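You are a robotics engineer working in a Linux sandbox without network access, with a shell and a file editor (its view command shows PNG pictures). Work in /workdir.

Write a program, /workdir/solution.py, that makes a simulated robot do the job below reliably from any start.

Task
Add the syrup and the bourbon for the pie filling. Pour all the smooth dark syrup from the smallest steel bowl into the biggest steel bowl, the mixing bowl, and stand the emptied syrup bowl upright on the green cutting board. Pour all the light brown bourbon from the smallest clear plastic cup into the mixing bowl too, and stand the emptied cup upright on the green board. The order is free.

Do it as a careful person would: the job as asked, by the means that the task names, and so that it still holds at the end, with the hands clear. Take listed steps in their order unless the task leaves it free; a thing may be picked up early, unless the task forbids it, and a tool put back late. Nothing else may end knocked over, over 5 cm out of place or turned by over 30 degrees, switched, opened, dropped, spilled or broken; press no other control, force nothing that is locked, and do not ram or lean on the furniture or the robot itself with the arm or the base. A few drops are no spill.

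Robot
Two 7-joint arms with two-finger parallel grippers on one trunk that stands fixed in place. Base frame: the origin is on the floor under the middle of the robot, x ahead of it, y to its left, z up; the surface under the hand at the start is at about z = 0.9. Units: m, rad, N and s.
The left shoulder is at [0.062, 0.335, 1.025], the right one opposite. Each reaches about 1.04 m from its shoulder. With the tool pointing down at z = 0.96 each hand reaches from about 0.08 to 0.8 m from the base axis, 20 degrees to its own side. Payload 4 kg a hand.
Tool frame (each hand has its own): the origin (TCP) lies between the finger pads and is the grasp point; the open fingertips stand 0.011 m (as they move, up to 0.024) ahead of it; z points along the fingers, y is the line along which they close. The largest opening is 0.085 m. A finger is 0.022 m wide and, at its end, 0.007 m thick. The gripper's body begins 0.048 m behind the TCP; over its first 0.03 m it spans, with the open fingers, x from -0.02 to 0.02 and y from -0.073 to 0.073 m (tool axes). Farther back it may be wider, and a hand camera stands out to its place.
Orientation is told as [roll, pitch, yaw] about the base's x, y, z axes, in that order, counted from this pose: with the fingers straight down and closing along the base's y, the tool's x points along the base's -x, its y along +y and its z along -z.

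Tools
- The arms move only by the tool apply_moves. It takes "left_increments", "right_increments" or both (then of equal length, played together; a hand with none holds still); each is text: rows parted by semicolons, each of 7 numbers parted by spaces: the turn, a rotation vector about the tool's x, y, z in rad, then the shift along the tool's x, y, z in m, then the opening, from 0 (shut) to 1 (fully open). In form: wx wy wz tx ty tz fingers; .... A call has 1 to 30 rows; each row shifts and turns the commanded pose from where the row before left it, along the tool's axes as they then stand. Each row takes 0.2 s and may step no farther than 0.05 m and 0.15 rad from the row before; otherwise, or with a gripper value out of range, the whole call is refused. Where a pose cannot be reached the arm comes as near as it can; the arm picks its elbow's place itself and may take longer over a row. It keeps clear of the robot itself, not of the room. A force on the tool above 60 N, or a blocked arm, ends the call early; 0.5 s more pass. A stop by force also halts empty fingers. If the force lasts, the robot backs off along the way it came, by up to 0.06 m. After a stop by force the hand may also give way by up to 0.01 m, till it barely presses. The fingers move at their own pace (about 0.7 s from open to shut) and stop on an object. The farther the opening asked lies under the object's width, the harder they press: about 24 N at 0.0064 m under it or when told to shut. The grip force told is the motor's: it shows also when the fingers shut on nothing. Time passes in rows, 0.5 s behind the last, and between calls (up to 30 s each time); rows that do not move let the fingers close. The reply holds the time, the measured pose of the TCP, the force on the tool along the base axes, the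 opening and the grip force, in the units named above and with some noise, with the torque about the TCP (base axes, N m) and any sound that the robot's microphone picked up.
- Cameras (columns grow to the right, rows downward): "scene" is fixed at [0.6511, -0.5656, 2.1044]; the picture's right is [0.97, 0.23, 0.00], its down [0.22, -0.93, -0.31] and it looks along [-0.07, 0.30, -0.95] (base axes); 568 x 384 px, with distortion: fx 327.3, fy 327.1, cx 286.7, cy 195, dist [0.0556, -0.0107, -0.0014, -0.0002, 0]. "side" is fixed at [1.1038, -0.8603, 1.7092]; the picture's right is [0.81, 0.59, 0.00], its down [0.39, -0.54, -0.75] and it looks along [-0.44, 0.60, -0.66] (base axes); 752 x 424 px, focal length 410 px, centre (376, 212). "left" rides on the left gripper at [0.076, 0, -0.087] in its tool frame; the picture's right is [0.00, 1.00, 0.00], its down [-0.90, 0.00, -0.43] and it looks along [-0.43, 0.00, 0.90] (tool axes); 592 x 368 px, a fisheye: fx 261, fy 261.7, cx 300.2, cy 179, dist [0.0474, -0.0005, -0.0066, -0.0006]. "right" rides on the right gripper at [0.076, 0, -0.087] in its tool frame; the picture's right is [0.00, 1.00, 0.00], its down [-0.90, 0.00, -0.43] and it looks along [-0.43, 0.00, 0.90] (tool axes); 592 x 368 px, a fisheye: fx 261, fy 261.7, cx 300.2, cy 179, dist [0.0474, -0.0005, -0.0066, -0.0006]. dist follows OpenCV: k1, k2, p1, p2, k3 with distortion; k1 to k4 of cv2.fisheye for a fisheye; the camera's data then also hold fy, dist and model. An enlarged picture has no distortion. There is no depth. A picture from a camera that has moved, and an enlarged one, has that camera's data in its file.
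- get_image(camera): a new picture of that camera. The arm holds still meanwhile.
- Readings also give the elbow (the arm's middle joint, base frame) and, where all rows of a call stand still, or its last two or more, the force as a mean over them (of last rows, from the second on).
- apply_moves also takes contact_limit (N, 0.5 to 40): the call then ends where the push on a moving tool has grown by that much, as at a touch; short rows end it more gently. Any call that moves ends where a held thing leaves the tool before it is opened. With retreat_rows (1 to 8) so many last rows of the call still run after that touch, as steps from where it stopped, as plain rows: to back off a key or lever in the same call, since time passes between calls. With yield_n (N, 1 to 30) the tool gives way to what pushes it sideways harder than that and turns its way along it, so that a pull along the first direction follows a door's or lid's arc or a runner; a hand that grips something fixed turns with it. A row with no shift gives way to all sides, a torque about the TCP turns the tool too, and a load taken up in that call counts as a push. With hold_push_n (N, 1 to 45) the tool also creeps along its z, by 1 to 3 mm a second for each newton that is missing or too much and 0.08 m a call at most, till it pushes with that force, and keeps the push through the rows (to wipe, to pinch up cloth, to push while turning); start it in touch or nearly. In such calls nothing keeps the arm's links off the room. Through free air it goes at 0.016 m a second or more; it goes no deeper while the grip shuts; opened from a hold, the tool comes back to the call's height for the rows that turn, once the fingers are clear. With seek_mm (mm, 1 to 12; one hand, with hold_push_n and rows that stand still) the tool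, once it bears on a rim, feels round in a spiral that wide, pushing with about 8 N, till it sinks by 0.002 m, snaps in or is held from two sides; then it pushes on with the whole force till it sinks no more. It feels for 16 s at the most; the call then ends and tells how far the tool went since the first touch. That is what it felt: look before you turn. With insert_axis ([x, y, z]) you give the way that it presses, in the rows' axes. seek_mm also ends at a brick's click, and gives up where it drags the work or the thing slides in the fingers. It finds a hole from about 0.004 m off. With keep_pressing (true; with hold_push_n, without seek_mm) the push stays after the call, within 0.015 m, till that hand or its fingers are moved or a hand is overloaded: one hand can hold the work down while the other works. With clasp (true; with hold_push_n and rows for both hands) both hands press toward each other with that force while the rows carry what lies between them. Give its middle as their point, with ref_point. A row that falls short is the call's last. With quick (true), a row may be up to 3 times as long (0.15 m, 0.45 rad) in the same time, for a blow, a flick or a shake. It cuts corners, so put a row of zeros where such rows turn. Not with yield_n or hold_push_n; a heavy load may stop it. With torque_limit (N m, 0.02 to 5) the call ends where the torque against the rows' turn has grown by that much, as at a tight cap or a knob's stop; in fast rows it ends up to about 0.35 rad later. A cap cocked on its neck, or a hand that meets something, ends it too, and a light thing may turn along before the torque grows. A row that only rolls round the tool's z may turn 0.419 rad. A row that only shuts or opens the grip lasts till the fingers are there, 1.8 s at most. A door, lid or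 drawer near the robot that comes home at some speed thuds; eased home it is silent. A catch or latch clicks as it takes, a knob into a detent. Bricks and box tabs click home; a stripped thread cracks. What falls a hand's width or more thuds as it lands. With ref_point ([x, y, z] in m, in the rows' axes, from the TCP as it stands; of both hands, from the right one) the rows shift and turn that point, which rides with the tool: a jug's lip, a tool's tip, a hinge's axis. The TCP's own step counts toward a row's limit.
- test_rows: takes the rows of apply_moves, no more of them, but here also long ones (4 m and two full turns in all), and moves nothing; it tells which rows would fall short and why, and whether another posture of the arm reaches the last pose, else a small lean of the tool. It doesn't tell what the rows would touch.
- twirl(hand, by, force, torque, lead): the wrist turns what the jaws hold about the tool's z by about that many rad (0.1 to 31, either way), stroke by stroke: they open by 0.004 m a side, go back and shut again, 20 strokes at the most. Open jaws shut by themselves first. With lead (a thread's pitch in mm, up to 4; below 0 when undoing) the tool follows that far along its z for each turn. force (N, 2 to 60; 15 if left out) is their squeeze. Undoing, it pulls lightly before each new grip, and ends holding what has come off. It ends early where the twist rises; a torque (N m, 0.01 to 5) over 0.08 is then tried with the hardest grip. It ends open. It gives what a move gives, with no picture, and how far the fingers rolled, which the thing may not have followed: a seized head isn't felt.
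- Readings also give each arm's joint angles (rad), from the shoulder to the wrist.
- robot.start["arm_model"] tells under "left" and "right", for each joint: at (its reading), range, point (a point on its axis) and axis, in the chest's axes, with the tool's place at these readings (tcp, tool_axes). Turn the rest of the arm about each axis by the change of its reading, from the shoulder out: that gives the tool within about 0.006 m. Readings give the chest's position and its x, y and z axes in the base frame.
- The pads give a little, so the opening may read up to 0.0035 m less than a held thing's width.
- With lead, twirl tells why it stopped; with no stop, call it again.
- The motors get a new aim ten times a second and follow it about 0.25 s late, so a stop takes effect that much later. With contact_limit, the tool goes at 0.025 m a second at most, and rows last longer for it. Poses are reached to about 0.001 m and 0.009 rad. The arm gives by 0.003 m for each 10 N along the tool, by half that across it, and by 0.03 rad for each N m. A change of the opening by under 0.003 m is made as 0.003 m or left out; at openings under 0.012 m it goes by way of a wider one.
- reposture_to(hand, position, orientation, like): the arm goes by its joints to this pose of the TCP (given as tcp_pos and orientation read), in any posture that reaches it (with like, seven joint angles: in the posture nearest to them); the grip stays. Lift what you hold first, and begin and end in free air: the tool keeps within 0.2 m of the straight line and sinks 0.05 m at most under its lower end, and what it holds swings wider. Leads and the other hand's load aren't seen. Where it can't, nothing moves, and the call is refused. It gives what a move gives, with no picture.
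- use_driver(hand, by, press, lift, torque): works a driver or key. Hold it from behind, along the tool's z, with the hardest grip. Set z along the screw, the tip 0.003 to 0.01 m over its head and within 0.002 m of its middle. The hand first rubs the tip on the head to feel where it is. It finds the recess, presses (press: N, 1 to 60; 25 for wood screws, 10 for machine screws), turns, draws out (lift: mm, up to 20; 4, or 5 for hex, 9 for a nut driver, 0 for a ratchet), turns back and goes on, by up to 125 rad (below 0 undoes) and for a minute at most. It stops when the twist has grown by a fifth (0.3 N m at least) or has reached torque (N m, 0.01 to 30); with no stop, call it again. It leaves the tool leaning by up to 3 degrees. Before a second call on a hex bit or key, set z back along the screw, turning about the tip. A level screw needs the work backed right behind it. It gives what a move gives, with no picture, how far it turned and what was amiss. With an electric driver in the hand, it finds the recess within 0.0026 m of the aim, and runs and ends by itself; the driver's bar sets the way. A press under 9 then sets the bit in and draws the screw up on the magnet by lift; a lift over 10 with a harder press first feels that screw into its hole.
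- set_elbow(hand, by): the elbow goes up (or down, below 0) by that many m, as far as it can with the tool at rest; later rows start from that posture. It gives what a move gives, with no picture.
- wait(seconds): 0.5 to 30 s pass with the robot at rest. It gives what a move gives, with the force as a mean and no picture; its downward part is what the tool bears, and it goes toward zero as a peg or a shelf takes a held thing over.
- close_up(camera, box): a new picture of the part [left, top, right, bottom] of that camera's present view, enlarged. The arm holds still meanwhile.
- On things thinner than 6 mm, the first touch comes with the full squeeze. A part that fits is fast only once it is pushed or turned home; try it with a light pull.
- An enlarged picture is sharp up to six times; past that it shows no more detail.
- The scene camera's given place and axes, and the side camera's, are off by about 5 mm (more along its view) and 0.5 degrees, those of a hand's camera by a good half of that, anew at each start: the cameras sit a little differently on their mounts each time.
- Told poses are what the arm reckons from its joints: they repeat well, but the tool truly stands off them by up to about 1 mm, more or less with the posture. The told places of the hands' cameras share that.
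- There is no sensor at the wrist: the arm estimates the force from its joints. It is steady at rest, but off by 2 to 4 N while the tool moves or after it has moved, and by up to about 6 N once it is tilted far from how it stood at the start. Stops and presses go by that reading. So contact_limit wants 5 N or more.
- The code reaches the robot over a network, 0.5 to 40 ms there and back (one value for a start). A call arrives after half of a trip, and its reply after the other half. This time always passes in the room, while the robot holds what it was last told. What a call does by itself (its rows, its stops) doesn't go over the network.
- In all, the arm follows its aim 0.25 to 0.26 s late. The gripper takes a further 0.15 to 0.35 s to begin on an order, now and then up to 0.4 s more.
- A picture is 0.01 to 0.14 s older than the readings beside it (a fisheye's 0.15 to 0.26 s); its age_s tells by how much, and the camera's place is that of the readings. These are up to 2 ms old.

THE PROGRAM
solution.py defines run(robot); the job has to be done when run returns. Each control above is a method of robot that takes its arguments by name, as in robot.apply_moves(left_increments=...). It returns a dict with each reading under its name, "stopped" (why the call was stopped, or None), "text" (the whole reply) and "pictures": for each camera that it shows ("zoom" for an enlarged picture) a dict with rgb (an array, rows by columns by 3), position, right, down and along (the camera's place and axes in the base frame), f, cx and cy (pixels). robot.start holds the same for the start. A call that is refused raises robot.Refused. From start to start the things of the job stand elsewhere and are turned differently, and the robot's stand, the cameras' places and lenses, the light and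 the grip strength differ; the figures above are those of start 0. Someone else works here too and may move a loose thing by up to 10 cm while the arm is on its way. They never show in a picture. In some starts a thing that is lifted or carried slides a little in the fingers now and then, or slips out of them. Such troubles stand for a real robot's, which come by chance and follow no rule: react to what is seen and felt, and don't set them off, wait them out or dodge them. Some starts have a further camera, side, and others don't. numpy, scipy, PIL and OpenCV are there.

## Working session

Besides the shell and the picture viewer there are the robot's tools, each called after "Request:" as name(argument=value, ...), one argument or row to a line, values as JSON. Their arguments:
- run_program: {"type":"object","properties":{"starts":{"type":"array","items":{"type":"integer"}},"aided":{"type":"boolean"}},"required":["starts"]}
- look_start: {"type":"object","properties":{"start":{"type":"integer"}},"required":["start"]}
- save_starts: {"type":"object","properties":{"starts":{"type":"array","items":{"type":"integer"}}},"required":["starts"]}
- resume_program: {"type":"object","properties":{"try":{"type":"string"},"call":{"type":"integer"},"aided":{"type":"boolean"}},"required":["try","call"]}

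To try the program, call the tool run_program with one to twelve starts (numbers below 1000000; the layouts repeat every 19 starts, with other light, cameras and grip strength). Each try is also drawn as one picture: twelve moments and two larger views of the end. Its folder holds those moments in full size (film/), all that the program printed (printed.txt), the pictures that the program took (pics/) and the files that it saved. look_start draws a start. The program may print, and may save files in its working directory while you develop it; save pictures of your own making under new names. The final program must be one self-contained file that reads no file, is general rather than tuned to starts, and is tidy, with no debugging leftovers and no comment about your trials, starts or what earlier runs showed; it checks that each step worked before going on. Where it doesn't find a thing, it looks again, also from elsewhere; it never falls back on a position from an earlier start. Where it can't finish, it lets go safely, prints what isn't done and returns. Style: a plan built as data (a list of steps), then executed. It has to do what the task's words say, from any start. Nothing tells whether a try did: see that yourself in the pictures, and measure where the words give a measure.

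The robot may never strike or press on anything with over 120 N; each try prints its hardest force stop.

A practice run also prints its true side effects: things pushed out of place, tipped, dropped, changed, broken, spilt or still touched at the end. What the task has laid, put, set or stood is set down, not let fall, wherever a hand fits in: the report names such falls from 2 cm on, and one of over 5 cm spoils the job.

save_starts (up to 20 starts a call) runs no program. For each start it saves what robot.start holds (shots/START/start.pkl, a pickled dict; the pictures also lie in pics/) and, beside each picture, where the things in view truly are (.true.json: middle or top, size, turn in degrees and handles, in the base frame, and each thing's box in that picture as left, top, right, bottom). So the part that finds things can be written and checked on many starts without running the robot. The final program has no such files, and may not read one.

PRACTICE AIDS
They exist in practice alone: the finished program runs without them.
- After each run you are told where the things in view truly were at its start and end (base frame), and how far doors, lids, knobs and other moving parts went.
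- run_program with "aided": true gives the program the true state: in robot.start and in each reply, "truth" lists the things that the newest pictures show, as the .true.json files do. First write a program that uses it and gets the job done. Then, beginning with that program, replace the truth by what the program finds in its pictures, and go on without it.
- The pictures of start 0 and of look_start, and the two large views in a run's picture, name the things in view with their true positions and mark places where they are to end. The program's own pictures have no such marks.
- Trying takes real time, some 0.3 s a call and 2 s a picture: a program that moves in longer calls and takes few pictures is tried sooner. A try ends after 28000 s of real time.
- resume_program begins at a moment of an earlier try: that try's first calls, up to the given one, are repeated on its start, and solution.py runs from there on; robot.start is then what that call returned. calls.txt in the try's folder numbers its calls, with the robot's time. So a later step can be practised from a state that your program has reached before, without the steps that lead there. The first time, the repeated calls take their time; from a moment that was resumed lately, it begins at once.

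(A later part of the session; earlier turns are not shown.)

Request:
run_program(
  starts=[1,4,7,12,11,16],
  aided=true,
)

```text
start 1: the program ran to its end; ended at 185 s after 89 calls; force stops 0; side effects: none; picture: runs/007_start1/film.png
truly, at the start (base frame, m): syrup bowl middle [0.895, 0.205, 0.924], turned 171.0 degrees; mixing bowl middle [0.525, -0.248, 0.969], turned 90.0 degrees; green cutting board top [0.467, -0.414, 0.914], turned 90.0 degrees; portion cup middle [0.816, 0.02, 0.923], turned 134.0 degrees; egg bowl middle [0.408, -0.03, 0.929], turned 90.0 degrees; egg yolk middle [0.396, -0.05, 0.909]; egg yolk middle [0.432, -0.03, 0.909]; chocolate chip bowl middle [0.438, 0.354, 0.929], turned 90.0 degrees; egg yolk middle [0.397, -0.009, 0.909]; side towel middle [0.275, 0.301, 0.919], its own corners [[0.189, 0.183, 0.932], [0.227, 0.198, 0.925], [0.308, 0.196, 0.932], [0.302, 0.192, 0.927]], 15% lying open
truly, at the end (base frame, m): syrup bowl middle [0.318, -0.365, 0.939], turned 80.0 degrees; mixing bowl middle [0.525, -0.248, 0.969], turned 90.0 degrees; green cutting board top [0.467, -0.414, 0.914], turned 90.0 degrees; portion cup middle [0.307, -0.207, 0.938], turned 160.0 degrees; balloon whisk middle [0.479, -0.533, 0.942], turned -2.0 degrees; rubber spatula middle [0.472, -0.649, 0.92], turned 2.0 degrees; pastry shell middle [0.517, -0.937, 0.927], turned 90.0 degrees; tart dish middle [0.517, -0.937, 0.922], turned 90.0 degrees

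start 4: the program ran to its end; ended at 188 s after 88 calls; force stops 0; side effects: none; picture: runs/007_start4/film.png
truly, at the start (base frame, m): syrup bowl middle [0.796, 0.112, 0.924], turned -47.0 degrees; mixing bowl middle [0.475, -0.298, 0.969], turned 90.0 degrees; green cutting board top [0.417, -0.464, 0.914], turned 90.0 degrees; portion cup middle [0.931, -0.287, 0.923], turned 63.0 degrees; chocolate chip bowl middle [0.388, 0.304, 0.929], turned 90.0 degrees; side towel middle [0.225, 0.251, 0.919], its own corners [[0.139, 0.133, 0.932], [0.177, 0.148, 0.925], [0.258, 0.146, 0.932], [0.252, 0.142, 0.927]], 15% lying open; pecan bowl middle [0.47, 0.145, 0.926], turned 90.0 degrees; egg bowl middle [0.358, -0.08, 0.929], turned 90.0 degrees; egg yolk middle [0.346, -0.1, 0.909]; egg yolk middle [0.382, -0.08, 0.909]; egg yolk middle [0.347, -0.059, 0.909]; cutting board middle [0.417, -0.464, 0.908], turned 92.0 degrees; butter cup middle [0.613, 0.013, 0.938], turned 90.0 degrees
truly, at the end (base frame, m): syrup bowl middle [0.31, -0.474, 0.939], turned -22.0 degrees; mixing bowl middle [0.475, -0.298, 0.969], turned 90.0 degrees; green cutting board top [0.417, -0.464, 0.914], turned 90.0 degrees; portion cup middle [0.256, -0.34, 0.938], turned 144.0 degrees; balloon whisk middle [0.429, -0.583, 0.942], turned -2.0 degrees; rubber spatula middle [0.422, -0.699, 0.92], turned 2.0 degrees; pastry shell middle [0.467, -0.987, 0.927], turned 90.0 degrees; tart dish middle [0.467, -0.987, 0.922], turned 90.0 degrees

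start 7: the program ran to its end; ended at 39 s after 28 calls; force stops 0; side effects: none; picture: runs/007_start7/film.png
truly, at the start (base frame, m): syrup bowl middle [0.935, 0.241, 0.924], turned 119.0 degrees; mixing bowl middle [0.525, -0.248, 0.969], turned 90.0 degrees; green cutting board top [0.467, -0.414, 0.914], turned 90.0 degrees; portion cup middle [0.783, -0.246, 0.923], turned -20.0 degrees; chocolate chip bowl middle [0.438, 0.354, 0.929], turned 90.0 degrees; side towel middle [0.275, 0.301, 0.919], its own corners [[0.189, 0.183, 0.932], [0.227, 0.198, 0.925], [0.308, 0.196, 0.932], [0.302, 0.192, 0.927]], 15% lying open; pecan bowl middle [0.52, 0.195, 0.926], turned 90.0 degrees; egg bowl middle [0.408, -0.03, 0.929], turned 90.0 degrees; egg yolk middle [0.396, -0.05, 0.909]; egg yolk middle [0.397, -0.009, 0.909]; egg yolk middle [0.432, -0.03, 0.909]; sugar cup middle [0.56, 0.002, 0.938], turned 90.0 degrees; butter cup middle [0.663, 0.063, 0.938], turned 90.0 degrees; cutting board middle [0.467, -0.414, 0.908], turned 92.0 degrees
truly, at the end (base frame, m): syrup bowl middle [0.935, 0.241, 0.924], turned 119.0 degrees; mixing bowl middle [0.525, -0.248, 0.969], turned 90.0 degrees; green cutting board top [0.467, -0.414, 0.914], turned 90.0 degrees; portion cup middle [0.783, -0.246, 0.923], turned -20.0 degrees; butter cup middle [0.663, 0.063, 0.938], turned 90.0 degrees; pecan bowl middle [0.52, 0.195, 0.926], turned 90.0 degrees; sugar cup middle [0.56, 0.002, 0.938], turned 90.0 degrees; balloon whisk middle [0.479, -0.533, 0.942], turned -2.0 degrees; rubber spatula middle [0.472, -0.649, 0.92], turned 2.0 degrees; pastry shell middle [0.517, -0.937, 0.927], turned 90.0 degrees; tart dish middle [0.517, -0.937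, 0.922], turned 90.0 degrees
Not done: the syrup bowl is no longer where it was

start 12: the program ran to its end; ended at 188 s after 89 calls; force stops 0; side effects: bourbon cup broken; picture: runs/007_start12/film.png
truly, at the start (base frame, m): syrup bowl middle [0.834, 0.28, 0.924], turned -33.0 degrees; mixing bowl middle [0.525, -0.198, 0.969], turned 90.0 degrees; green cutting board top [0.467, -0.364, 0.914], turned 90.0 degrees; portion cup middle [0.997, -0.172, 0.923], turned -143.0 degrees; egg bowl middle [0.408, 0.02, 0.929], turned 90.0 degrees; egg yolk middle [0.397, 0.041, 0.909]; egg yolk middle [0.432, 0.02, 0.909]; egg yolk middle [0.396, 0.0, 0.909]; pecan bowl middle [0.52, 0.245, 0.926], turned 90.0 degrees; sugar cup middle [0.56, 0.052, 0.938], turned 90.0 degrees; side towel middle [0.275, 0.351, 0.919], its own corners [[0.189, 0.233, 0.932], [0.226, 0.248, 0.925], [0.308, 0.246, 0.932], [0.302, 0.242, 0.927]], 15% lying open; cutting board middle [0.467, -0.364, 0.908], turned 92.0 degrees; non-slip mat middle [0.514, -0.335, 0.901], turned 91.0 degrees
truly, at the end (base frame, m): syrup bowl middle [0.32, -0.318, 0.939], turned -111.0 degrees; mixing bowl middle [0.525, -0.198, 0.969], turned 90.0 degrees; green cutting board top [0.467, -0.364, 0.914], turned 90.0 degrees; portion cup middle [0.276, -0.124, 0.938], turned -49.0 degrees; rubber spatula middle [0.472, -0.599, 0.92], turned 2.0 degrees; balloon whisk middle [0.479, -0.483, 0.942], turned -2.0 degrees; pastry shell middle [0.517, -0.887, 0.927], turned 90.0 degrees; tart dish middle [0.517, -0.887, 0.922], turned 90.0 degrees; sheet pan middle [0.517, -0.905, 0.913], turned 87.0 degrees

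start 11: the program ran to its end; ended at 195 s after 90 calls; force stops 0; side effects: bourbon cup broken; picture: runs/007_start11/film.png
truly, at the start (base frame, m): syrup bowl middle [0.738, 0.265, 0.924], turned -73.0 degrees; mixing bowl middle [0.525, -0.298, 0.969], turned 90.0 degrees; green cutting board top [0.467, -0.464, 0.914], turned 90.0 degrees; portion cup middle [0.939, -0.098, 0.923], turned -48.0 degrees; egg bowl middle [0.408, -0.08, 0.929], turned 90.0 degrees; egg yolk middle [0.396, -0.1, 0.909]; side towel middle [0.275, 0.251, 0.919], its own corners [[0.189, 0.133, 0.932], [0.227, 0.148, 0.925], [0.308, 0.146, 0.932], [0.302, 0.142, 0.927]], 15% lying open; pecan bowl middle [0.52, 0.145, 0.926], turned 90.0 degrees; egg yolk middle [0.397, -0.059, 0.909]; egg yolk middle [0.432, -0.08, 0.909]; chocolate chip bowl middle [0.438, 0.304, 0.929], turned 90.0 degrees; sugar cup middle [0.56, -0.048, 0.938], turned 90.0 degrees
truly, at the end (base frame, m): syrup bowl middle [0.337, -0.462, 0.939], turned -128.0 degrees; mixing bowl middle [0.525, -0.298, 0.969], turned 90.0 degrees; green cutting board top [0.467, -0.464, 0.914], turned 90.0 degrees; portion cup middle [0.297, -0.278, 0.938], turned -139.0 degrees; balloon whisk middle [0.479, -0.583, 0.942], turned -2.0 degrees; rubber spatula middle [0.472, -0.699, 0.92], turned 2.0 degrees

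start 16: the program ran to its end; ended at 42 s after 23 calls; force stops 0; side effects: none; picture: runs/007_start16/film.png
truly, at the start (base frame, m): syrup bowl middle [0.801, 0.197, 0.924], turned 47.0 degrees; mixing bowl middle [0.575, -0.298, 0.969], turned 90.0 degrees; green cutting board top [0.517, -0.464, 0.914], turned 90.0 degrees; portion cup middle [0.98, -0.231, 0.923], turned -37.0 degrees; side towel middle [0.325, 0.251, 0.919], its own corners [[0.239, 0.133, 0.932], [0.277, 0.148, 0.925], [0.358, 0.146, 0.932], [0.352, 0.141, 0.927]], 15% lying open; chocolate chip bowl middle [0.488, 0.304, 0.929], turned 90.0 degrees; pecan bowl middle [0.57, 0.145, 0.926], turned 90.0 degrees; egg bowl middle [0.458, -0.08, 0.929], turned 90.0 degrees; egg yolk middle [0.446, -0.1, 0.909]; egg yolk middle [0.447, -0.059, 0.909]; egg yolk middle [0.482, -0.08, 0.909]
truly, at the end (base frame, m): syrup bowl middle [0.801, 0.197, 0.924], turned 47.0 degrees; mixing bowl middle [0.575, -0.298, 0.969], turned 90.0 degrees; green cutting board top [0.517, -0.464, 0.914], turned 90.0 degrees; portion cup middle [0.98, -0.231, 0.923], turned -37.0 degrees; pecan bowl middle [0.57, 0.145, 0.926], turned 90.0 degrees; butter cup middle [0.713, 0.013, 0.938], turned 90.0 degrees; chocolate chip bowl middle [0.488, 0.304, 0.929], turned 90.0 degrees; sugar cup middle [0.61, -0.048, 0.938], turned 90.0 degrees; balloon whisk middle [0.529, -0.583, 0.942], turned -2.0 degrees; rubber spatula middle [0.522, -0.699, 0.92], turned 1.0 degrees
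Not done: the syrup bowl is no longer where it was
```

```bash
cd /workdir; for R in $(ls -d runs/* | tail -6); do echo $R; grep -E "TRUTH|call|REFUSED|end;|grip |way" $R/log.txt | cut -c1-200; done
```

```text
runs/007_start1
  17.7 grip syrup bowl left 0 cost 0.1 [ 0.7  -0.1  -0.71] [0.18, 0.48, -0.11, 1.11, 0.19, 0.77, 0.36]
  40.2   TRUTH moved syrup bowl [0.895, 0.205, 0.924] -> [0.897, 0.206, 0.929] 3
  47.8 way pour cost 3.0 q [0.95, 0.44, -0.26, 1.38, 0.39, 0.59, 0.17] 15.0 24.0
  80.4 way stand cost 3.6 q [0.43, 0.55, -1.01, 1.26, 0.12, 0.86, 1.04] [ 0.27  -0.324  0.969] [-0.12 -0.69 -0.71]
  91.5   call 44 apply_moves stopped in row 12 (left hand): touch []
 104.7 grip bourbon cup left 2 cost 1.7 [ 0.4  -0.41 -0.82] [0.05, 0.63, -0.39, 0.79, -0.05, 1.21, 0.5]
 125.5   TRUTH moved portion cup [0.816, 0.02, 0.923] -> [0.819, 0.022, 0.923] 0
 132.2 way pour cost 3.2 q [1.21, 0.86, 0.17, 0.57, 0.38, 1.37, -0.98] 45.0 36.0
 161.2 way stand cost 0.3 q [1.58, 0.36, 0.15, 1.2, 0.5, 1.31, -1.14] [ 0.303 -0.207  0.949] [ 0.54 -0.2  -0.82]
 170.9   call 83 apply_moves stopped in row 8 (left hand): touch []
 185.2 end; real 551 s, cpu 23 s {'get_image': [7, 11.9], 'close_up': [33, 65.2], 'reposture_to': [6, 64.0], 'apply_moves': [35, 355.6], 'wait': [8, 29.9]}
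runs/007_start11
  21.8 grip syrup bowl left 0 cost 0.4 [ 0.49 -0.51 -0.71] [-0.95, 0.46, -1.02, 1.38, -0.24, 1.0, 1.54]
  47.7   TRUTH moved syrup bowl [0.738, 0.265, 0.924] -> [0.735, 0.264, 0.926] 3
  54.0 way pour cost 3.3 q [1.01, 0.56, -0.26, 1.19, 0.43, 0.67, 0.13] 15.0 24.0
  86.5 way stand cost 0.3 q [0.73, 0.75, -0.87, 0.84, 0.22, 1.03, 1.03] [ 0.287 -0.418  0.968] [-0.13 -0.69 -0.71]
  97.2   call 44 apply_moves stopped in row 11 (left hand): touch []
 110.0 grip bourbon cup right 0 cost 0.1 [ 0.68  0.18 -0.71] [0.23, 0.68, -0.05, 0.78, 0.03, 0.9, -0.0]
 128.8   TRUTH moved portion cup [0.939, -0.098, 0.923] -> [0.94, -0.094, 0.923] 0
 128.8   call 64 apply_moves None [('heard', 'crack')]
 136.3 way pour cost 3.4 q [0.99, 0.68, 0.82, 1.19, 0.3, 1.57, -1.73] -25.0 252.0
 168.9 way stand cost 2.5 q [1.84, 0.14, 0.9, 1.65, 0.51, 1.9, -2.2] [ 0.297 -0.276  0.951] [ 0.17 -0.69 -0.7 ]
 179.7   call 84 apply_moves stopped in row 9 (right hand): touch []
 194.6 end; real 559 s, cpu 25 s {'get_image': [7, 11.5], 'close_up': [33, 59.5], 'reposture_to': [6, 75.1], 'apply_moves': [36, 358.1], 'wait': [8, 30.1]}
runs/007_start12
  22.0 grip syrup bowl left 0 cost 0.2 [ 0.66 -0.24 -0.71] [-0.34, 0.33, -0.45, 1.39, -0.13, 0.71, 0.95]
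  45.5   TRUTH moved syrup bowl [0.834, 0.28, 0.924] -> [0.834, 0.281, 0.927] 2
  53.0 way pour cost 3.0 q [0.5, 0.33, -0.58, 1.59, 0.05, 0.51, 0.75] 15.0 12.0
  85.3 way stand cost 3.6 q [0.3, 0.43, -1.0, 1.4, -0.05, 0.83, 1.16] [ 0.269 -0.278  0.968] [-0.1  -0.69 -0.72]
  95.2   call 44 apply_moves stopped in row 11 (left hand): touch []
 107.9 grip bourbon cup right 1 cost 0.5 [ 0.81  0.14 -0.57] [0.12, 0.73, -0.11, 0.82, 0.11, 0.64, -0.05]
 126.4   call 64 apply_moves None [('heard', 'crack')]
 133.4 way pour cost 3.2 q [-1.49, 0.56, -1.7, 2.11, -0.02, 0.28, 0.73] 45.0 84.0
 163.1 way stand cost 15.3 q [-1.24, 0.96, -2.08, 1.84, 0.04, 1.25, 1.02] [ 0.276 -0.125  0.949] [-0.21  0.79 -0.57]
 175.1   call 83 apply_moves stopped in row 9 (right hand): touch []
 188.1 end; real 540 s, cpu 22 s {'get_image': [7, 10.8], 'close_up': [33, 66.3], 'reposture_to': [6, 63.4], 'apply_moves': [35, 340.0], 'wait': [8, 36.3]}
runs/007_start16
  22.4 grip syrup bowl left 3 cost 0.1 [ 0.69 -0.13 -0.71] [-0.08, 0.27, -0.17, 1.43, -0.06, 0.67, -0.42]
  42.2 end; real 89 s, cpu 8 s {'get_image': [5, 8.3], 'close_up': [10, 17.6], 'reposture_to': [3, 38.4], 'apply_moves': [4, 14.6], 'wait': [1, 1.5]}
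runs/007_start4
  21.7 grip syrup bowl right 4 cost 1.1 [ 0.53  0.22 -0.82] [0.67, 0.62, -0.03, 0.77, 0.2, 1.17, 0.39]
  46.2   TRUTH moved syrup bowl [0.796, 0.112, 0.924] -> [0.792, 0.114, 0.926] 4
  53.4 way pour cost 3.2 q [0.74, -0.02, -0.04, 1.85, 0.6, 1.05, -0.55] -15.0 276.0
  81.3 way stand cost 3.2 q [1.06, -1.16, 0.56, 1.71, 0.45, 1.82, 1.11] [ 0.243 -0.469  0.97 ] [ 0.41  0.4  -0.82]
  92.5   call 43 apply_moves stopped in row 9 (right hand): touch []
 105.4 grip bourbon cup right 0 cost 0.1 [ 0.71  0.03 -0.71] [0.01, 0.64, -0.05, 0.85, 0.04, 0.87, -0.02]
 125.5   TRUTH moved portion cup [0.931, -0.287, 0.923] -> [0.932, -0.283, 0.923] 0
 133.1 way pour cost 3.2 q [-1.51, 0.31, -1.16, 1.84, -0.56, 1.0, 1.56] 45.0 96.0
 162.3 way stand cost 7.3 q [-2.08, 0.28, -1.4, 1.67, -0.37, 1.88, 2.13] [ 0.256 -0.336  0.949] [ 0.02  0.71 -0.71]
 172.4   call 82 apply_moves stopped in row 9 (right hand): touch []
 187.8 end; real 556 s, cpu 23 s {'get_image': [7, 11.6], 'close_up': [33, 63.2], 'reposture_to': [6, 72.4], 'apply_moves': [34, 354.5], 'wait': [8, 29.5]}
runs/007_start7
  22.0 grip syrup bowl left 0 cost 0.1 [ 0.7  -0.07 -0.71] [0.15, 0.59, -0.1, 0.94, 0.19, 0.84, 0.37]
  39.5 end; real 90 s, cpu 9 s {'get_image': [5, 7.3], 'close_up': [14, 21.5], 'reposture_to': [4, 35.5], 'apply_moves': [4, 14.3], 'wait': [1, 1.3]}
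```

```bash
cd /workdir/dev; ls; wc -l p*.py wrap.py; cat build.sh; cat p1_geometry.py
```

```text
__pycache__
ana1.py
build.sh
core.py
grid.py
kin.py
m0.png
m1.png
m2.png
m3.png
mont.py
null.py
p1_geometry.py
p2_vision.py
p3_planning.py
p4_body.py
p5_job.py
prof.py
ring0.py
ring1.py
t_board.py
v.png
wrap.py
  170 p1_geometry.py
  185 p2_vision.py
  260 p3_planning.py
  222 p4_body.py
  158 p5_job.py
   14 prof.py
   83 wrap.py
 1092 total
#!/bin/bash
cd /workdir/dev; cat p1_geometry.py p2_vision.py p3_planning.py p4_body.py p5_job.py > core.py
if [ "$1" = final ]; then cp core.py ../solution.py; else cat core.py wrap.py > ../solution.py; fi
python3 -c "import ast;ast.parse(open('../solution.py').read())"
"""Pour the syrup and the bourbon into the mixing bowl and stand both vessels on the green board.

Vessels are found by their round rims: first with a fixed camera, then closely with the camera of
the hand that takes them. Grip, pouring direction and standing place are chosen by following each
choice with a model of the arm and weighing reach, joint room and clearance.

A vessel's frame has its origin in the middle of its rim and z along its axis, out of its mouth.
"""
from dataclasses import dataclass
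from itertools import product

import cv2
import numpy as np
from scipy.ndimage import maximum_filter
from scipy.spatial.transform import Rotation

TABLE_Z = 0.9
BOARD_Z = TABLE_Z + 0.014
HANDS = ("left", "right")
X, Y, Z = np.eye(3)


class Trouble(Exception):
    """A step did not work."""


class Slipped(Trouble):
    """The vessel is no longer in the fingers."""


# ---------------------------------------------------------------- poses (4 x 4, stacked freely)

def pose(rotation=np.eye(3), position=np.zeros(3)):
    shape = np.broadcast_shapes(np.shape(rotation)[:-2], np.shape(position)[:-1])
    out = np.zeros(shape + (4, 4))
    out[..., :3, :3], out[..., :3, 3], out[..., 3, 3] = rotation, position, 1
    return out


def turn(vector):
    vector = np.array(vector, float)
    return Rotation.from_rotvec(vector.reshape(-1, 3)).as_matrix().reshape(vector.shape + (3,))


def turn_about(axis, angle):
    return turn(np.multiply.outer(angle, axis))


def turn_vector(rotation):
    flat = Rotation.from_matrix(np.array(rotation).reshape(-1, 3, 3))
    return flat.as_rotvec().reshape(rotation.shape[:-1])


def shifted(poses, offset):
    return pose(position=offset) @ poses


def backed(tool, distance):
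    return tool @ pose(position=-distance * Z)


def carried(poses, points):
    """Points given in the poses' own axes, in the base frame."""
    return points @ np.swapaxes(poses[..., :3, :3], -1, -2) + poses[..., None, :3, 3]


def blend(start, end, shares):
    """Poses at these shares of the straight way from start to end, along a new third-last axis."""
    start, end, shares = start[..., None, :, :], end[..., None, :, :], np.asarray(shares)[:, None]
    swing = turn_vector(np.swapaxes(start[..., :3, :3], -1, -2) @ end[..., :3, :3])
    return pose(start[..., :3, :3] @ turn(swing * shares),
                start[..., :3, 3] * (1 - shares) + end[..., :3, 3] * shares)


def eased(count):
    return (1 - np.cos(np.linspace(0, np.pi, count + 1)[1:])) / 2


def through(*stops, steps=6):
    """Evenly spaced poses along straight legs between stops."""
    stops = np.broadcast_arrays(*stops)
    shares = np.linspace(0, 1, steps + 1)[1:]
    return np.concatenate([blend(a, b, shares) for a, b in zip(stops, stops[1:])], axis=-3)


def gap_between(a, b):
    """Distance and angle between two poses."""
    step = np.linalg.inv(a) @ b
    return np.linalg.norm(step[:3, 3]), np.linalg.norm(turn_vector(step[:3, :3]))


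def lean_of(frame):
    return np.arccos(np.clip(frame[2, 2], -1, 1))


def circle(radius, z, count):
    angles = np.arange(count) * 2 * np.pi / count
    return np.c_[radius * np.cos(angles), radius * np.sin(angles), np.full(count, z)]


def tool_facing(forward, camera_side, position):
    return pose(np.c_[camera_side, np.cross(forward, camera_side), forward], position)


def tool_dipping(dip, position):
    """The tool pointing along x and down by dip, closing level, its camera on top."""
    return tool_facing([np.cos(dip), 0, -np.sin(dip)], [np.sin(dip), 0, np.cos(dip)], position)


# ---------------------------------------------------------------- the things of the job

@dataclass(frozen=True, eq=False)
class Grip:
    tool: np.ndarray        # the tool's pose in the vessel's frame
    lips: tuple             # bearings round the rim where the stream misses the fingers
    cost: float


def rim_pinch(slant, cost):
    """One finger inside a bowl's wall and one outside, slanted along the rim for reach."""
    flare, radius, depth, fingertip = np.radians(22), 0.0615, 0.012, 0.024
    side, slant = np.sign(slant), np.radians(abs(slant))
    down_wall, along_rim = np.array([np.sin(flare), 0, -np.cos(flare)]), side * Y
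    forward = np.cos(slant) * down_wall + np.sin(slant) * along_rim
    camera_side = np.cos(slant) * along_rim - np.sin(slant) * down_wall
    position = -radius * X + forward * (depth / np.cos(slant) - fingertip)
    lips = tuple(-side * np.radians([0, 15, 30, 45]))
    return Grip(tool_facing(forward, camera_side, position), lips, cost)


def side_clasp(dip, cost):
    """Both fingers outside a cup, just under its rim."""
    lips = tuple(np.radians([-45, -25, 0, 25, 45]))
    return Grip(tool_dipping(np.radians(dip), -0.011 * Z), lips, cost)


@dataclass(frozen=True, eq=False)
class Vessel:
    name: str
    liquid: str
    rim: float              # radius of the middle of the rolled rim
    bead: float             # half the rolled rim's width
    height: float           # of the rim over the foot
    wall: tuple             # radius and depth under the rim, down to the foot
    grips: tuple = ()
    opening: float = 1.0    # of the fingers on the way in and out
    held_width: tuple = ()  # the least and the most that the fingers read on it

    @property
    def radius(self):
        return self.rim + self.bead

    @property
    def outline(self):
        return np.vstack([circle(radius, -depth, 10) for radius, depth in self.wall])


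MIXING_BOWL = Vessel("mixing bowl", "", 0.143, 0.004, 0.108, ())
SYRUP_BOWL = Vessel(
    "syrup bowl", "syrup", 0.0645, 0.0035, 0.048, ((0.068, 0), (0.055, 0.025), (0.033, 0.048)),
    grips=tuple(rim_pinch(side * slant, cost) for side in (-1, 1)
                for slant, cost in ((40, 0), (28, 1), (52, 2))),
    opening=0.35, held_width=(0.002, 0.014))
BOURBON_CUP = Vessel(
    "bourbon cup", "bourbon", 0.035, 0.002, 0.045, ((0.037, 0), (0.026, 0.045)),
    grips=tuple(side_clasp(dip, cost) for dip, cost in ((45, 0), (35, 0.3), (55, 0.3), (25, 1.5),
                                                        (65, 1), (17, 4))),
    opening=1.0, held_width=(0.05, 0.078))
```

```bash
cd /workdir/dev; cat p2_vision.py
```

```text
# ---------------------------------------------------------------- pictures

SEARCH_MIDDLE, SEARCH_HALF = np.array([0.65, -0.1]), (0.55, 0.75)


def project(picture, points):
    offset = points - picture["position"]
    x, y, z = (offset @ picture[axis] for axis in ("right", "down", "along"))
    k = picture.get("dist")
    if picture.get("model") == "fisheye":
        off_axis = np.hypot(x, y) + 1e-9
        angle = np.arctan2(off_axis, z)
        gain = angle * np.polyval([*k[::-1], 1], angle ** 2) / off_axis
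        x, y = x * gain, y * gain
    else:
        z = np.maximum(z, 1e-3)
        x, y = x / z, y / z
        if k is not None:
            r2 = np.minimum(x * x + y * y, 2.0)
            gain = np.polyval([k[4], k[1], k[0], 1], r2)
            x, y = (x * gain + 2 * k[2] * x * y + k[3] * (r2 + 2 * x * x),
                    y * gain + 2 * k[3] * x * y + k[2] * (r2 + 2 * y * y))
    fy = picture.get("fy", picture["f"])
    return np.stack([picture["f"] * x + picture["cx"], fy * y + picture["cy"]], axis=-1)


class Plan:
    """A picture laid out on the xy plane of a frame: rows along its x, columns along its y."""

    def __init__(self, picture, frame, half, cell):
        self.frame, self.cell = frame, cell
        self.middle = np.ceil(np.broadcast_to(half, 2) / cell).astype(int)
        cells = np.moveaxis(np.indices(2 * self.middle + 1), 0, -1)
        self.points = self.point(cells)
        pixels = (project(picture, self.points) - 0.5).astype(np.float32)
        rgb = picture["rgb"].astype(np.float32)
        stride = np.linalg.norm(np.diff(pixels, axis=0), axis=-1)
        if np.median(stride) > 1.3:
            rgb = cv2.GaussianBlur(rgb, (0, 0), min(0.4 * float(np.median(stride)), 4))
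        self.rgb = cv2.remap(rgb, pixels, None, cv2.INTER_CUBIC, borderMode=cv2.BORDER_REPLICATE)
        self.rgb = self.rgb.clip(0, 255)
        self.seen = ((pixels >= 0) & (pixels <= np.array(rgb.shape[1::-1]) - 1)).all(axis=-1)
        self._edges = None

    def point(self, cells):
        return ((cells - self.middle) * self.cell) @ self.frame[:3, :2].T + self.frame[:3, 3]

    @property
    def edges(self):
        """Each cell's edge direction as a doubled angle, nearly free of contrast and sign."""
        if self._edges is None:
            light = np.log(cv2.GaussianBlur(self.rgb, (0, 0), 0.8) + 25)
            gx, gy = cv2.Sobel(light, -1, 0, 1) / 8, cv2.Sobel(light, -1, 1, 0) / 8
            weight = self.seen / ((gx * gx + gy * gy).mean(axis=2) + 0.02 ** 2)
            self._edges = ((gx * gx - gy * gy).mean(axis=2) * weight,
                           (2 * gx * gy).mean(axis=2) * weight)
        return self._edges

    def roundness(self, radius, band):
        """For each cell, how fully edges follow a circle round it, from 0 to 1."""
        size = int((radius + 3 * band) / self.cell) + 1
        x, y = np.mgrid[-size:size + 1, -size:size + 1] * self.cell
        ring = np.exp(-0.5 * ((np.hypot(x, y) - radius) / band) ** 2)
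        ring, twice = ring / ring.sum(), 2 * np.arctan2(y, x)
        return sum(cv2.filter2D(part, -1, ring * wave(twice), borderType=cv2.BORDER_CONSTANT)
                   for part, wave in zip(self.edges, (np.cos, np.sin)))

    def rings(self, radius, least):
        """Score and middle of every circle of this radius, the best first."""
        score = self.roundness(radius, 1.5 * self.cell)
        peaks = np.argwhere((score == maximum_filter(score, 15)) & (score > least))
        return sorted(((score[i, j], self.point(np.array([i, j]))) for i, j in peaks),
                      key=lambda ring: -ring[0])


def table_plan(picture, z):
    return Plan(picture, pose(position=[*SEARCH_MIDDLE, z]), SEARCH_HALF, 0.002)


def rim_near(picture, vessel, frame, span):
    """Score and frame of the vessel's rim, sought in the frame's plane within span of it."""
    cell = vessel.bead / 3
    plan = Plan(picture, frame, vessel.radius + 2 * vessel.bead + span, cell)
    score = plan.roundness(vessel.rim, 0.7 * vessel.bead)
    score[np.linalg.norm(plan.points - frame[:3, 3], axis=-1) > span] = 0
    i, j = np.unravel_index(score.argmax(), score.shape)
    if score[i, j] <= 0:
        return 0.0, frame
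    top = np.maximum(score[i - 2:i + 3, j - 2:j + 3] - 0.85 * score[i, j], 0)
    nudge = (np.mgrid[-2:3, -2:3] * top).sum(axis=(1, 2)) / top.sum()
    return float(score[i, j]), pose(frame[:3, :3], plan.point(np.array([i, j]) + nudge))


def rim_in_space(picture, vessel, frame):
    """Like rim_near, but the rim may also be tilted or lifted out of the frame's plane."""
    sight = frame[:3, 3] - picture["position"]
    sight /= np.linalg.norm(sight)
    best = rim_near(picture, vessel, frame, 0.015)
    for angle in np.radians([8, 4, 2, 1]):
        for _ in range(5):
            trials = [best[1] @ pose(turn(way * angle * axis)) for way in (-1, 1) for axis in (X, Y)]
            trials += [shifted(best[1], way * angle * 0.05 * sight) for way in (-1, 1)]
            found = max((rim_near(picture, vessel, trial, 0.008) for trial in trials),
                        key=lambda rim: rim[0])
            if found[0] <= best[0] + 0.002:
                break
            best = found
    return best


def round_things(picture):
    """Middle and radius of the middle-sized bowls and cups."""
    plan = table_plan(picture, TABLE_Z + 0.06)
    rings = [(score + 3 * radius, middle[:2], radius) for radius in np.arange(0.048, 0.096, 0.004)
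             for score, middle in plan.rings(radius, 0.55)]
    things = []
    for _, middle, radius in sorted(rings, key=lambda ring: -ring[0]):
        if all(np.linalg.norm(middle - other) > 0.75 * (radius + size) for other, size in things):
            things.append((middle, radius))
    return things


def greenness(rgb):
    return (rgb[..., 1] - rgb[..., 0]) / (rgb[..., 1] + 20)


def disc(radius, cell):
    return cv2.getStructuringElement(cv2.MORPH_ELLIPSE, (2 * round(radius / cell) + 1,) * 2)


def board_corners(plan):
    """The corners of the rectangle round the large green patches, or None."""
    green = (greenness(cv2.GaussianBlur(plan.rgb, (0, 0), 1)) > 0.17) & plan.seen
    green = cv2.morphologyEx(green.astype(np.uint8), cv2.MORPH_OPEN, disc(0.006, plan.cell))
    _, labels, stats, _ = cv2.connectedComponentsWithStats(green)
    areas = stats[1:, cv2.CC_STAT_AREA] * plan.cell ** 2
    if areas.sum() < 0.04:
        return None
    cells = np.argwhere(np.isin(labels, 1 + np.flatnonzero(areas > 0.1 * areas.max())))
    return plan.point(cv2.boxPoints(cv2.minAreaRect(cells.astype(np.float32))))


def inside(corners, points, margin=0.0):
    """Whether points lie over the rectangle, at least margin from its edges."""
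    offset = points[..., :2] - corners[:, :2].mean(axis=0)
    sides = corners[[1, 3], :2] - corners[0, :2]
    lengths = np.linalg.norm(sides, axis=1)
    return (np.abs(offset @ sides.T) / lengths < lengths / 2 - margin).all(axis=-1)


def hidden_by(picture, plan, vessel, middle):
    """The cells of a plan that an upright vessel hides from the camera."""
    rays = plan.points - picture["position"]
    hidden = np.zeros(plan.seen.shape, bool)
    for z in np.linspace(middle[2] - vessel.height, middle[2], 5):
        crossing = picture["position"] + rays * (z - picture["position"][2]) / rays[..., 2:]
        hidden |= np.linalg.norm(crossing[..., :2] - middle[:2], axis=-1) < vessel.radius + 0.008
    return hidden


def board_clutter(plan, corners, known):
    """Points of the board that something lies on: under slim things, and under bulky ones."""
    board = inside(corners, plan.points, 0.012) & ~known
    light = np.log(plan.rgb[..., 1] + 10)
    green = greenness(cv2.GaussianBlur(plan.rgb, (0, 0), 0.003 / plan.cell))
    plain = board & (green > 0.17)
    grain = np.abs(cv2.GaussianBlur(light, (0, 0), 0.7) - cv2.GaussianBlur(light, (0, 0), 3)) * board
    grain = cv2.GaussianBlur(grain, (0, 0), 0.004 / plan.cell)
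    worn = np.percentile(grain[board], 60)
    covered = ((light < np.median(light[plain]) - 0.7) | (green < np.median(green[plain]) - 0.34)
               | (grain > max(2.2 * worn, 0.02)) | ~plan.seen)
    covered = cv2.morphologyEx((covered & board).astype(np.uint8), cv2.MORPH_OPEN, disc(0.003, plan.cell))
    covered = cv2.morphologyEx(covered, cv2.MORPH_CLOSE, disc(0.012, plan.cell))
    bulky = cv2.morphologyEx(covered, cv2.MORPH_OPEN, disc(0.023, plan.cell))
    return plan.points[covered > 0], plan.points[bulky > 0]


def brown_share(picture, vessel, frame):
    """The share of the vessel's mouth in which a brown liquid shows."""
    plan = Plan(picture, frame, vessel.rim, vessel.rim / 30)
    mouth = np.linalg.norm(plan.points - frame[:3, 3], axis=-1) < vessel.rim - 2 * vessel.bead
    red, green, blue = np.moveaxis(plan.rgb[mouth], -1, 0)
    return float(np.mean((red > 1.2 * green + 2) & (red > 1.2 * blue + 2)))
```

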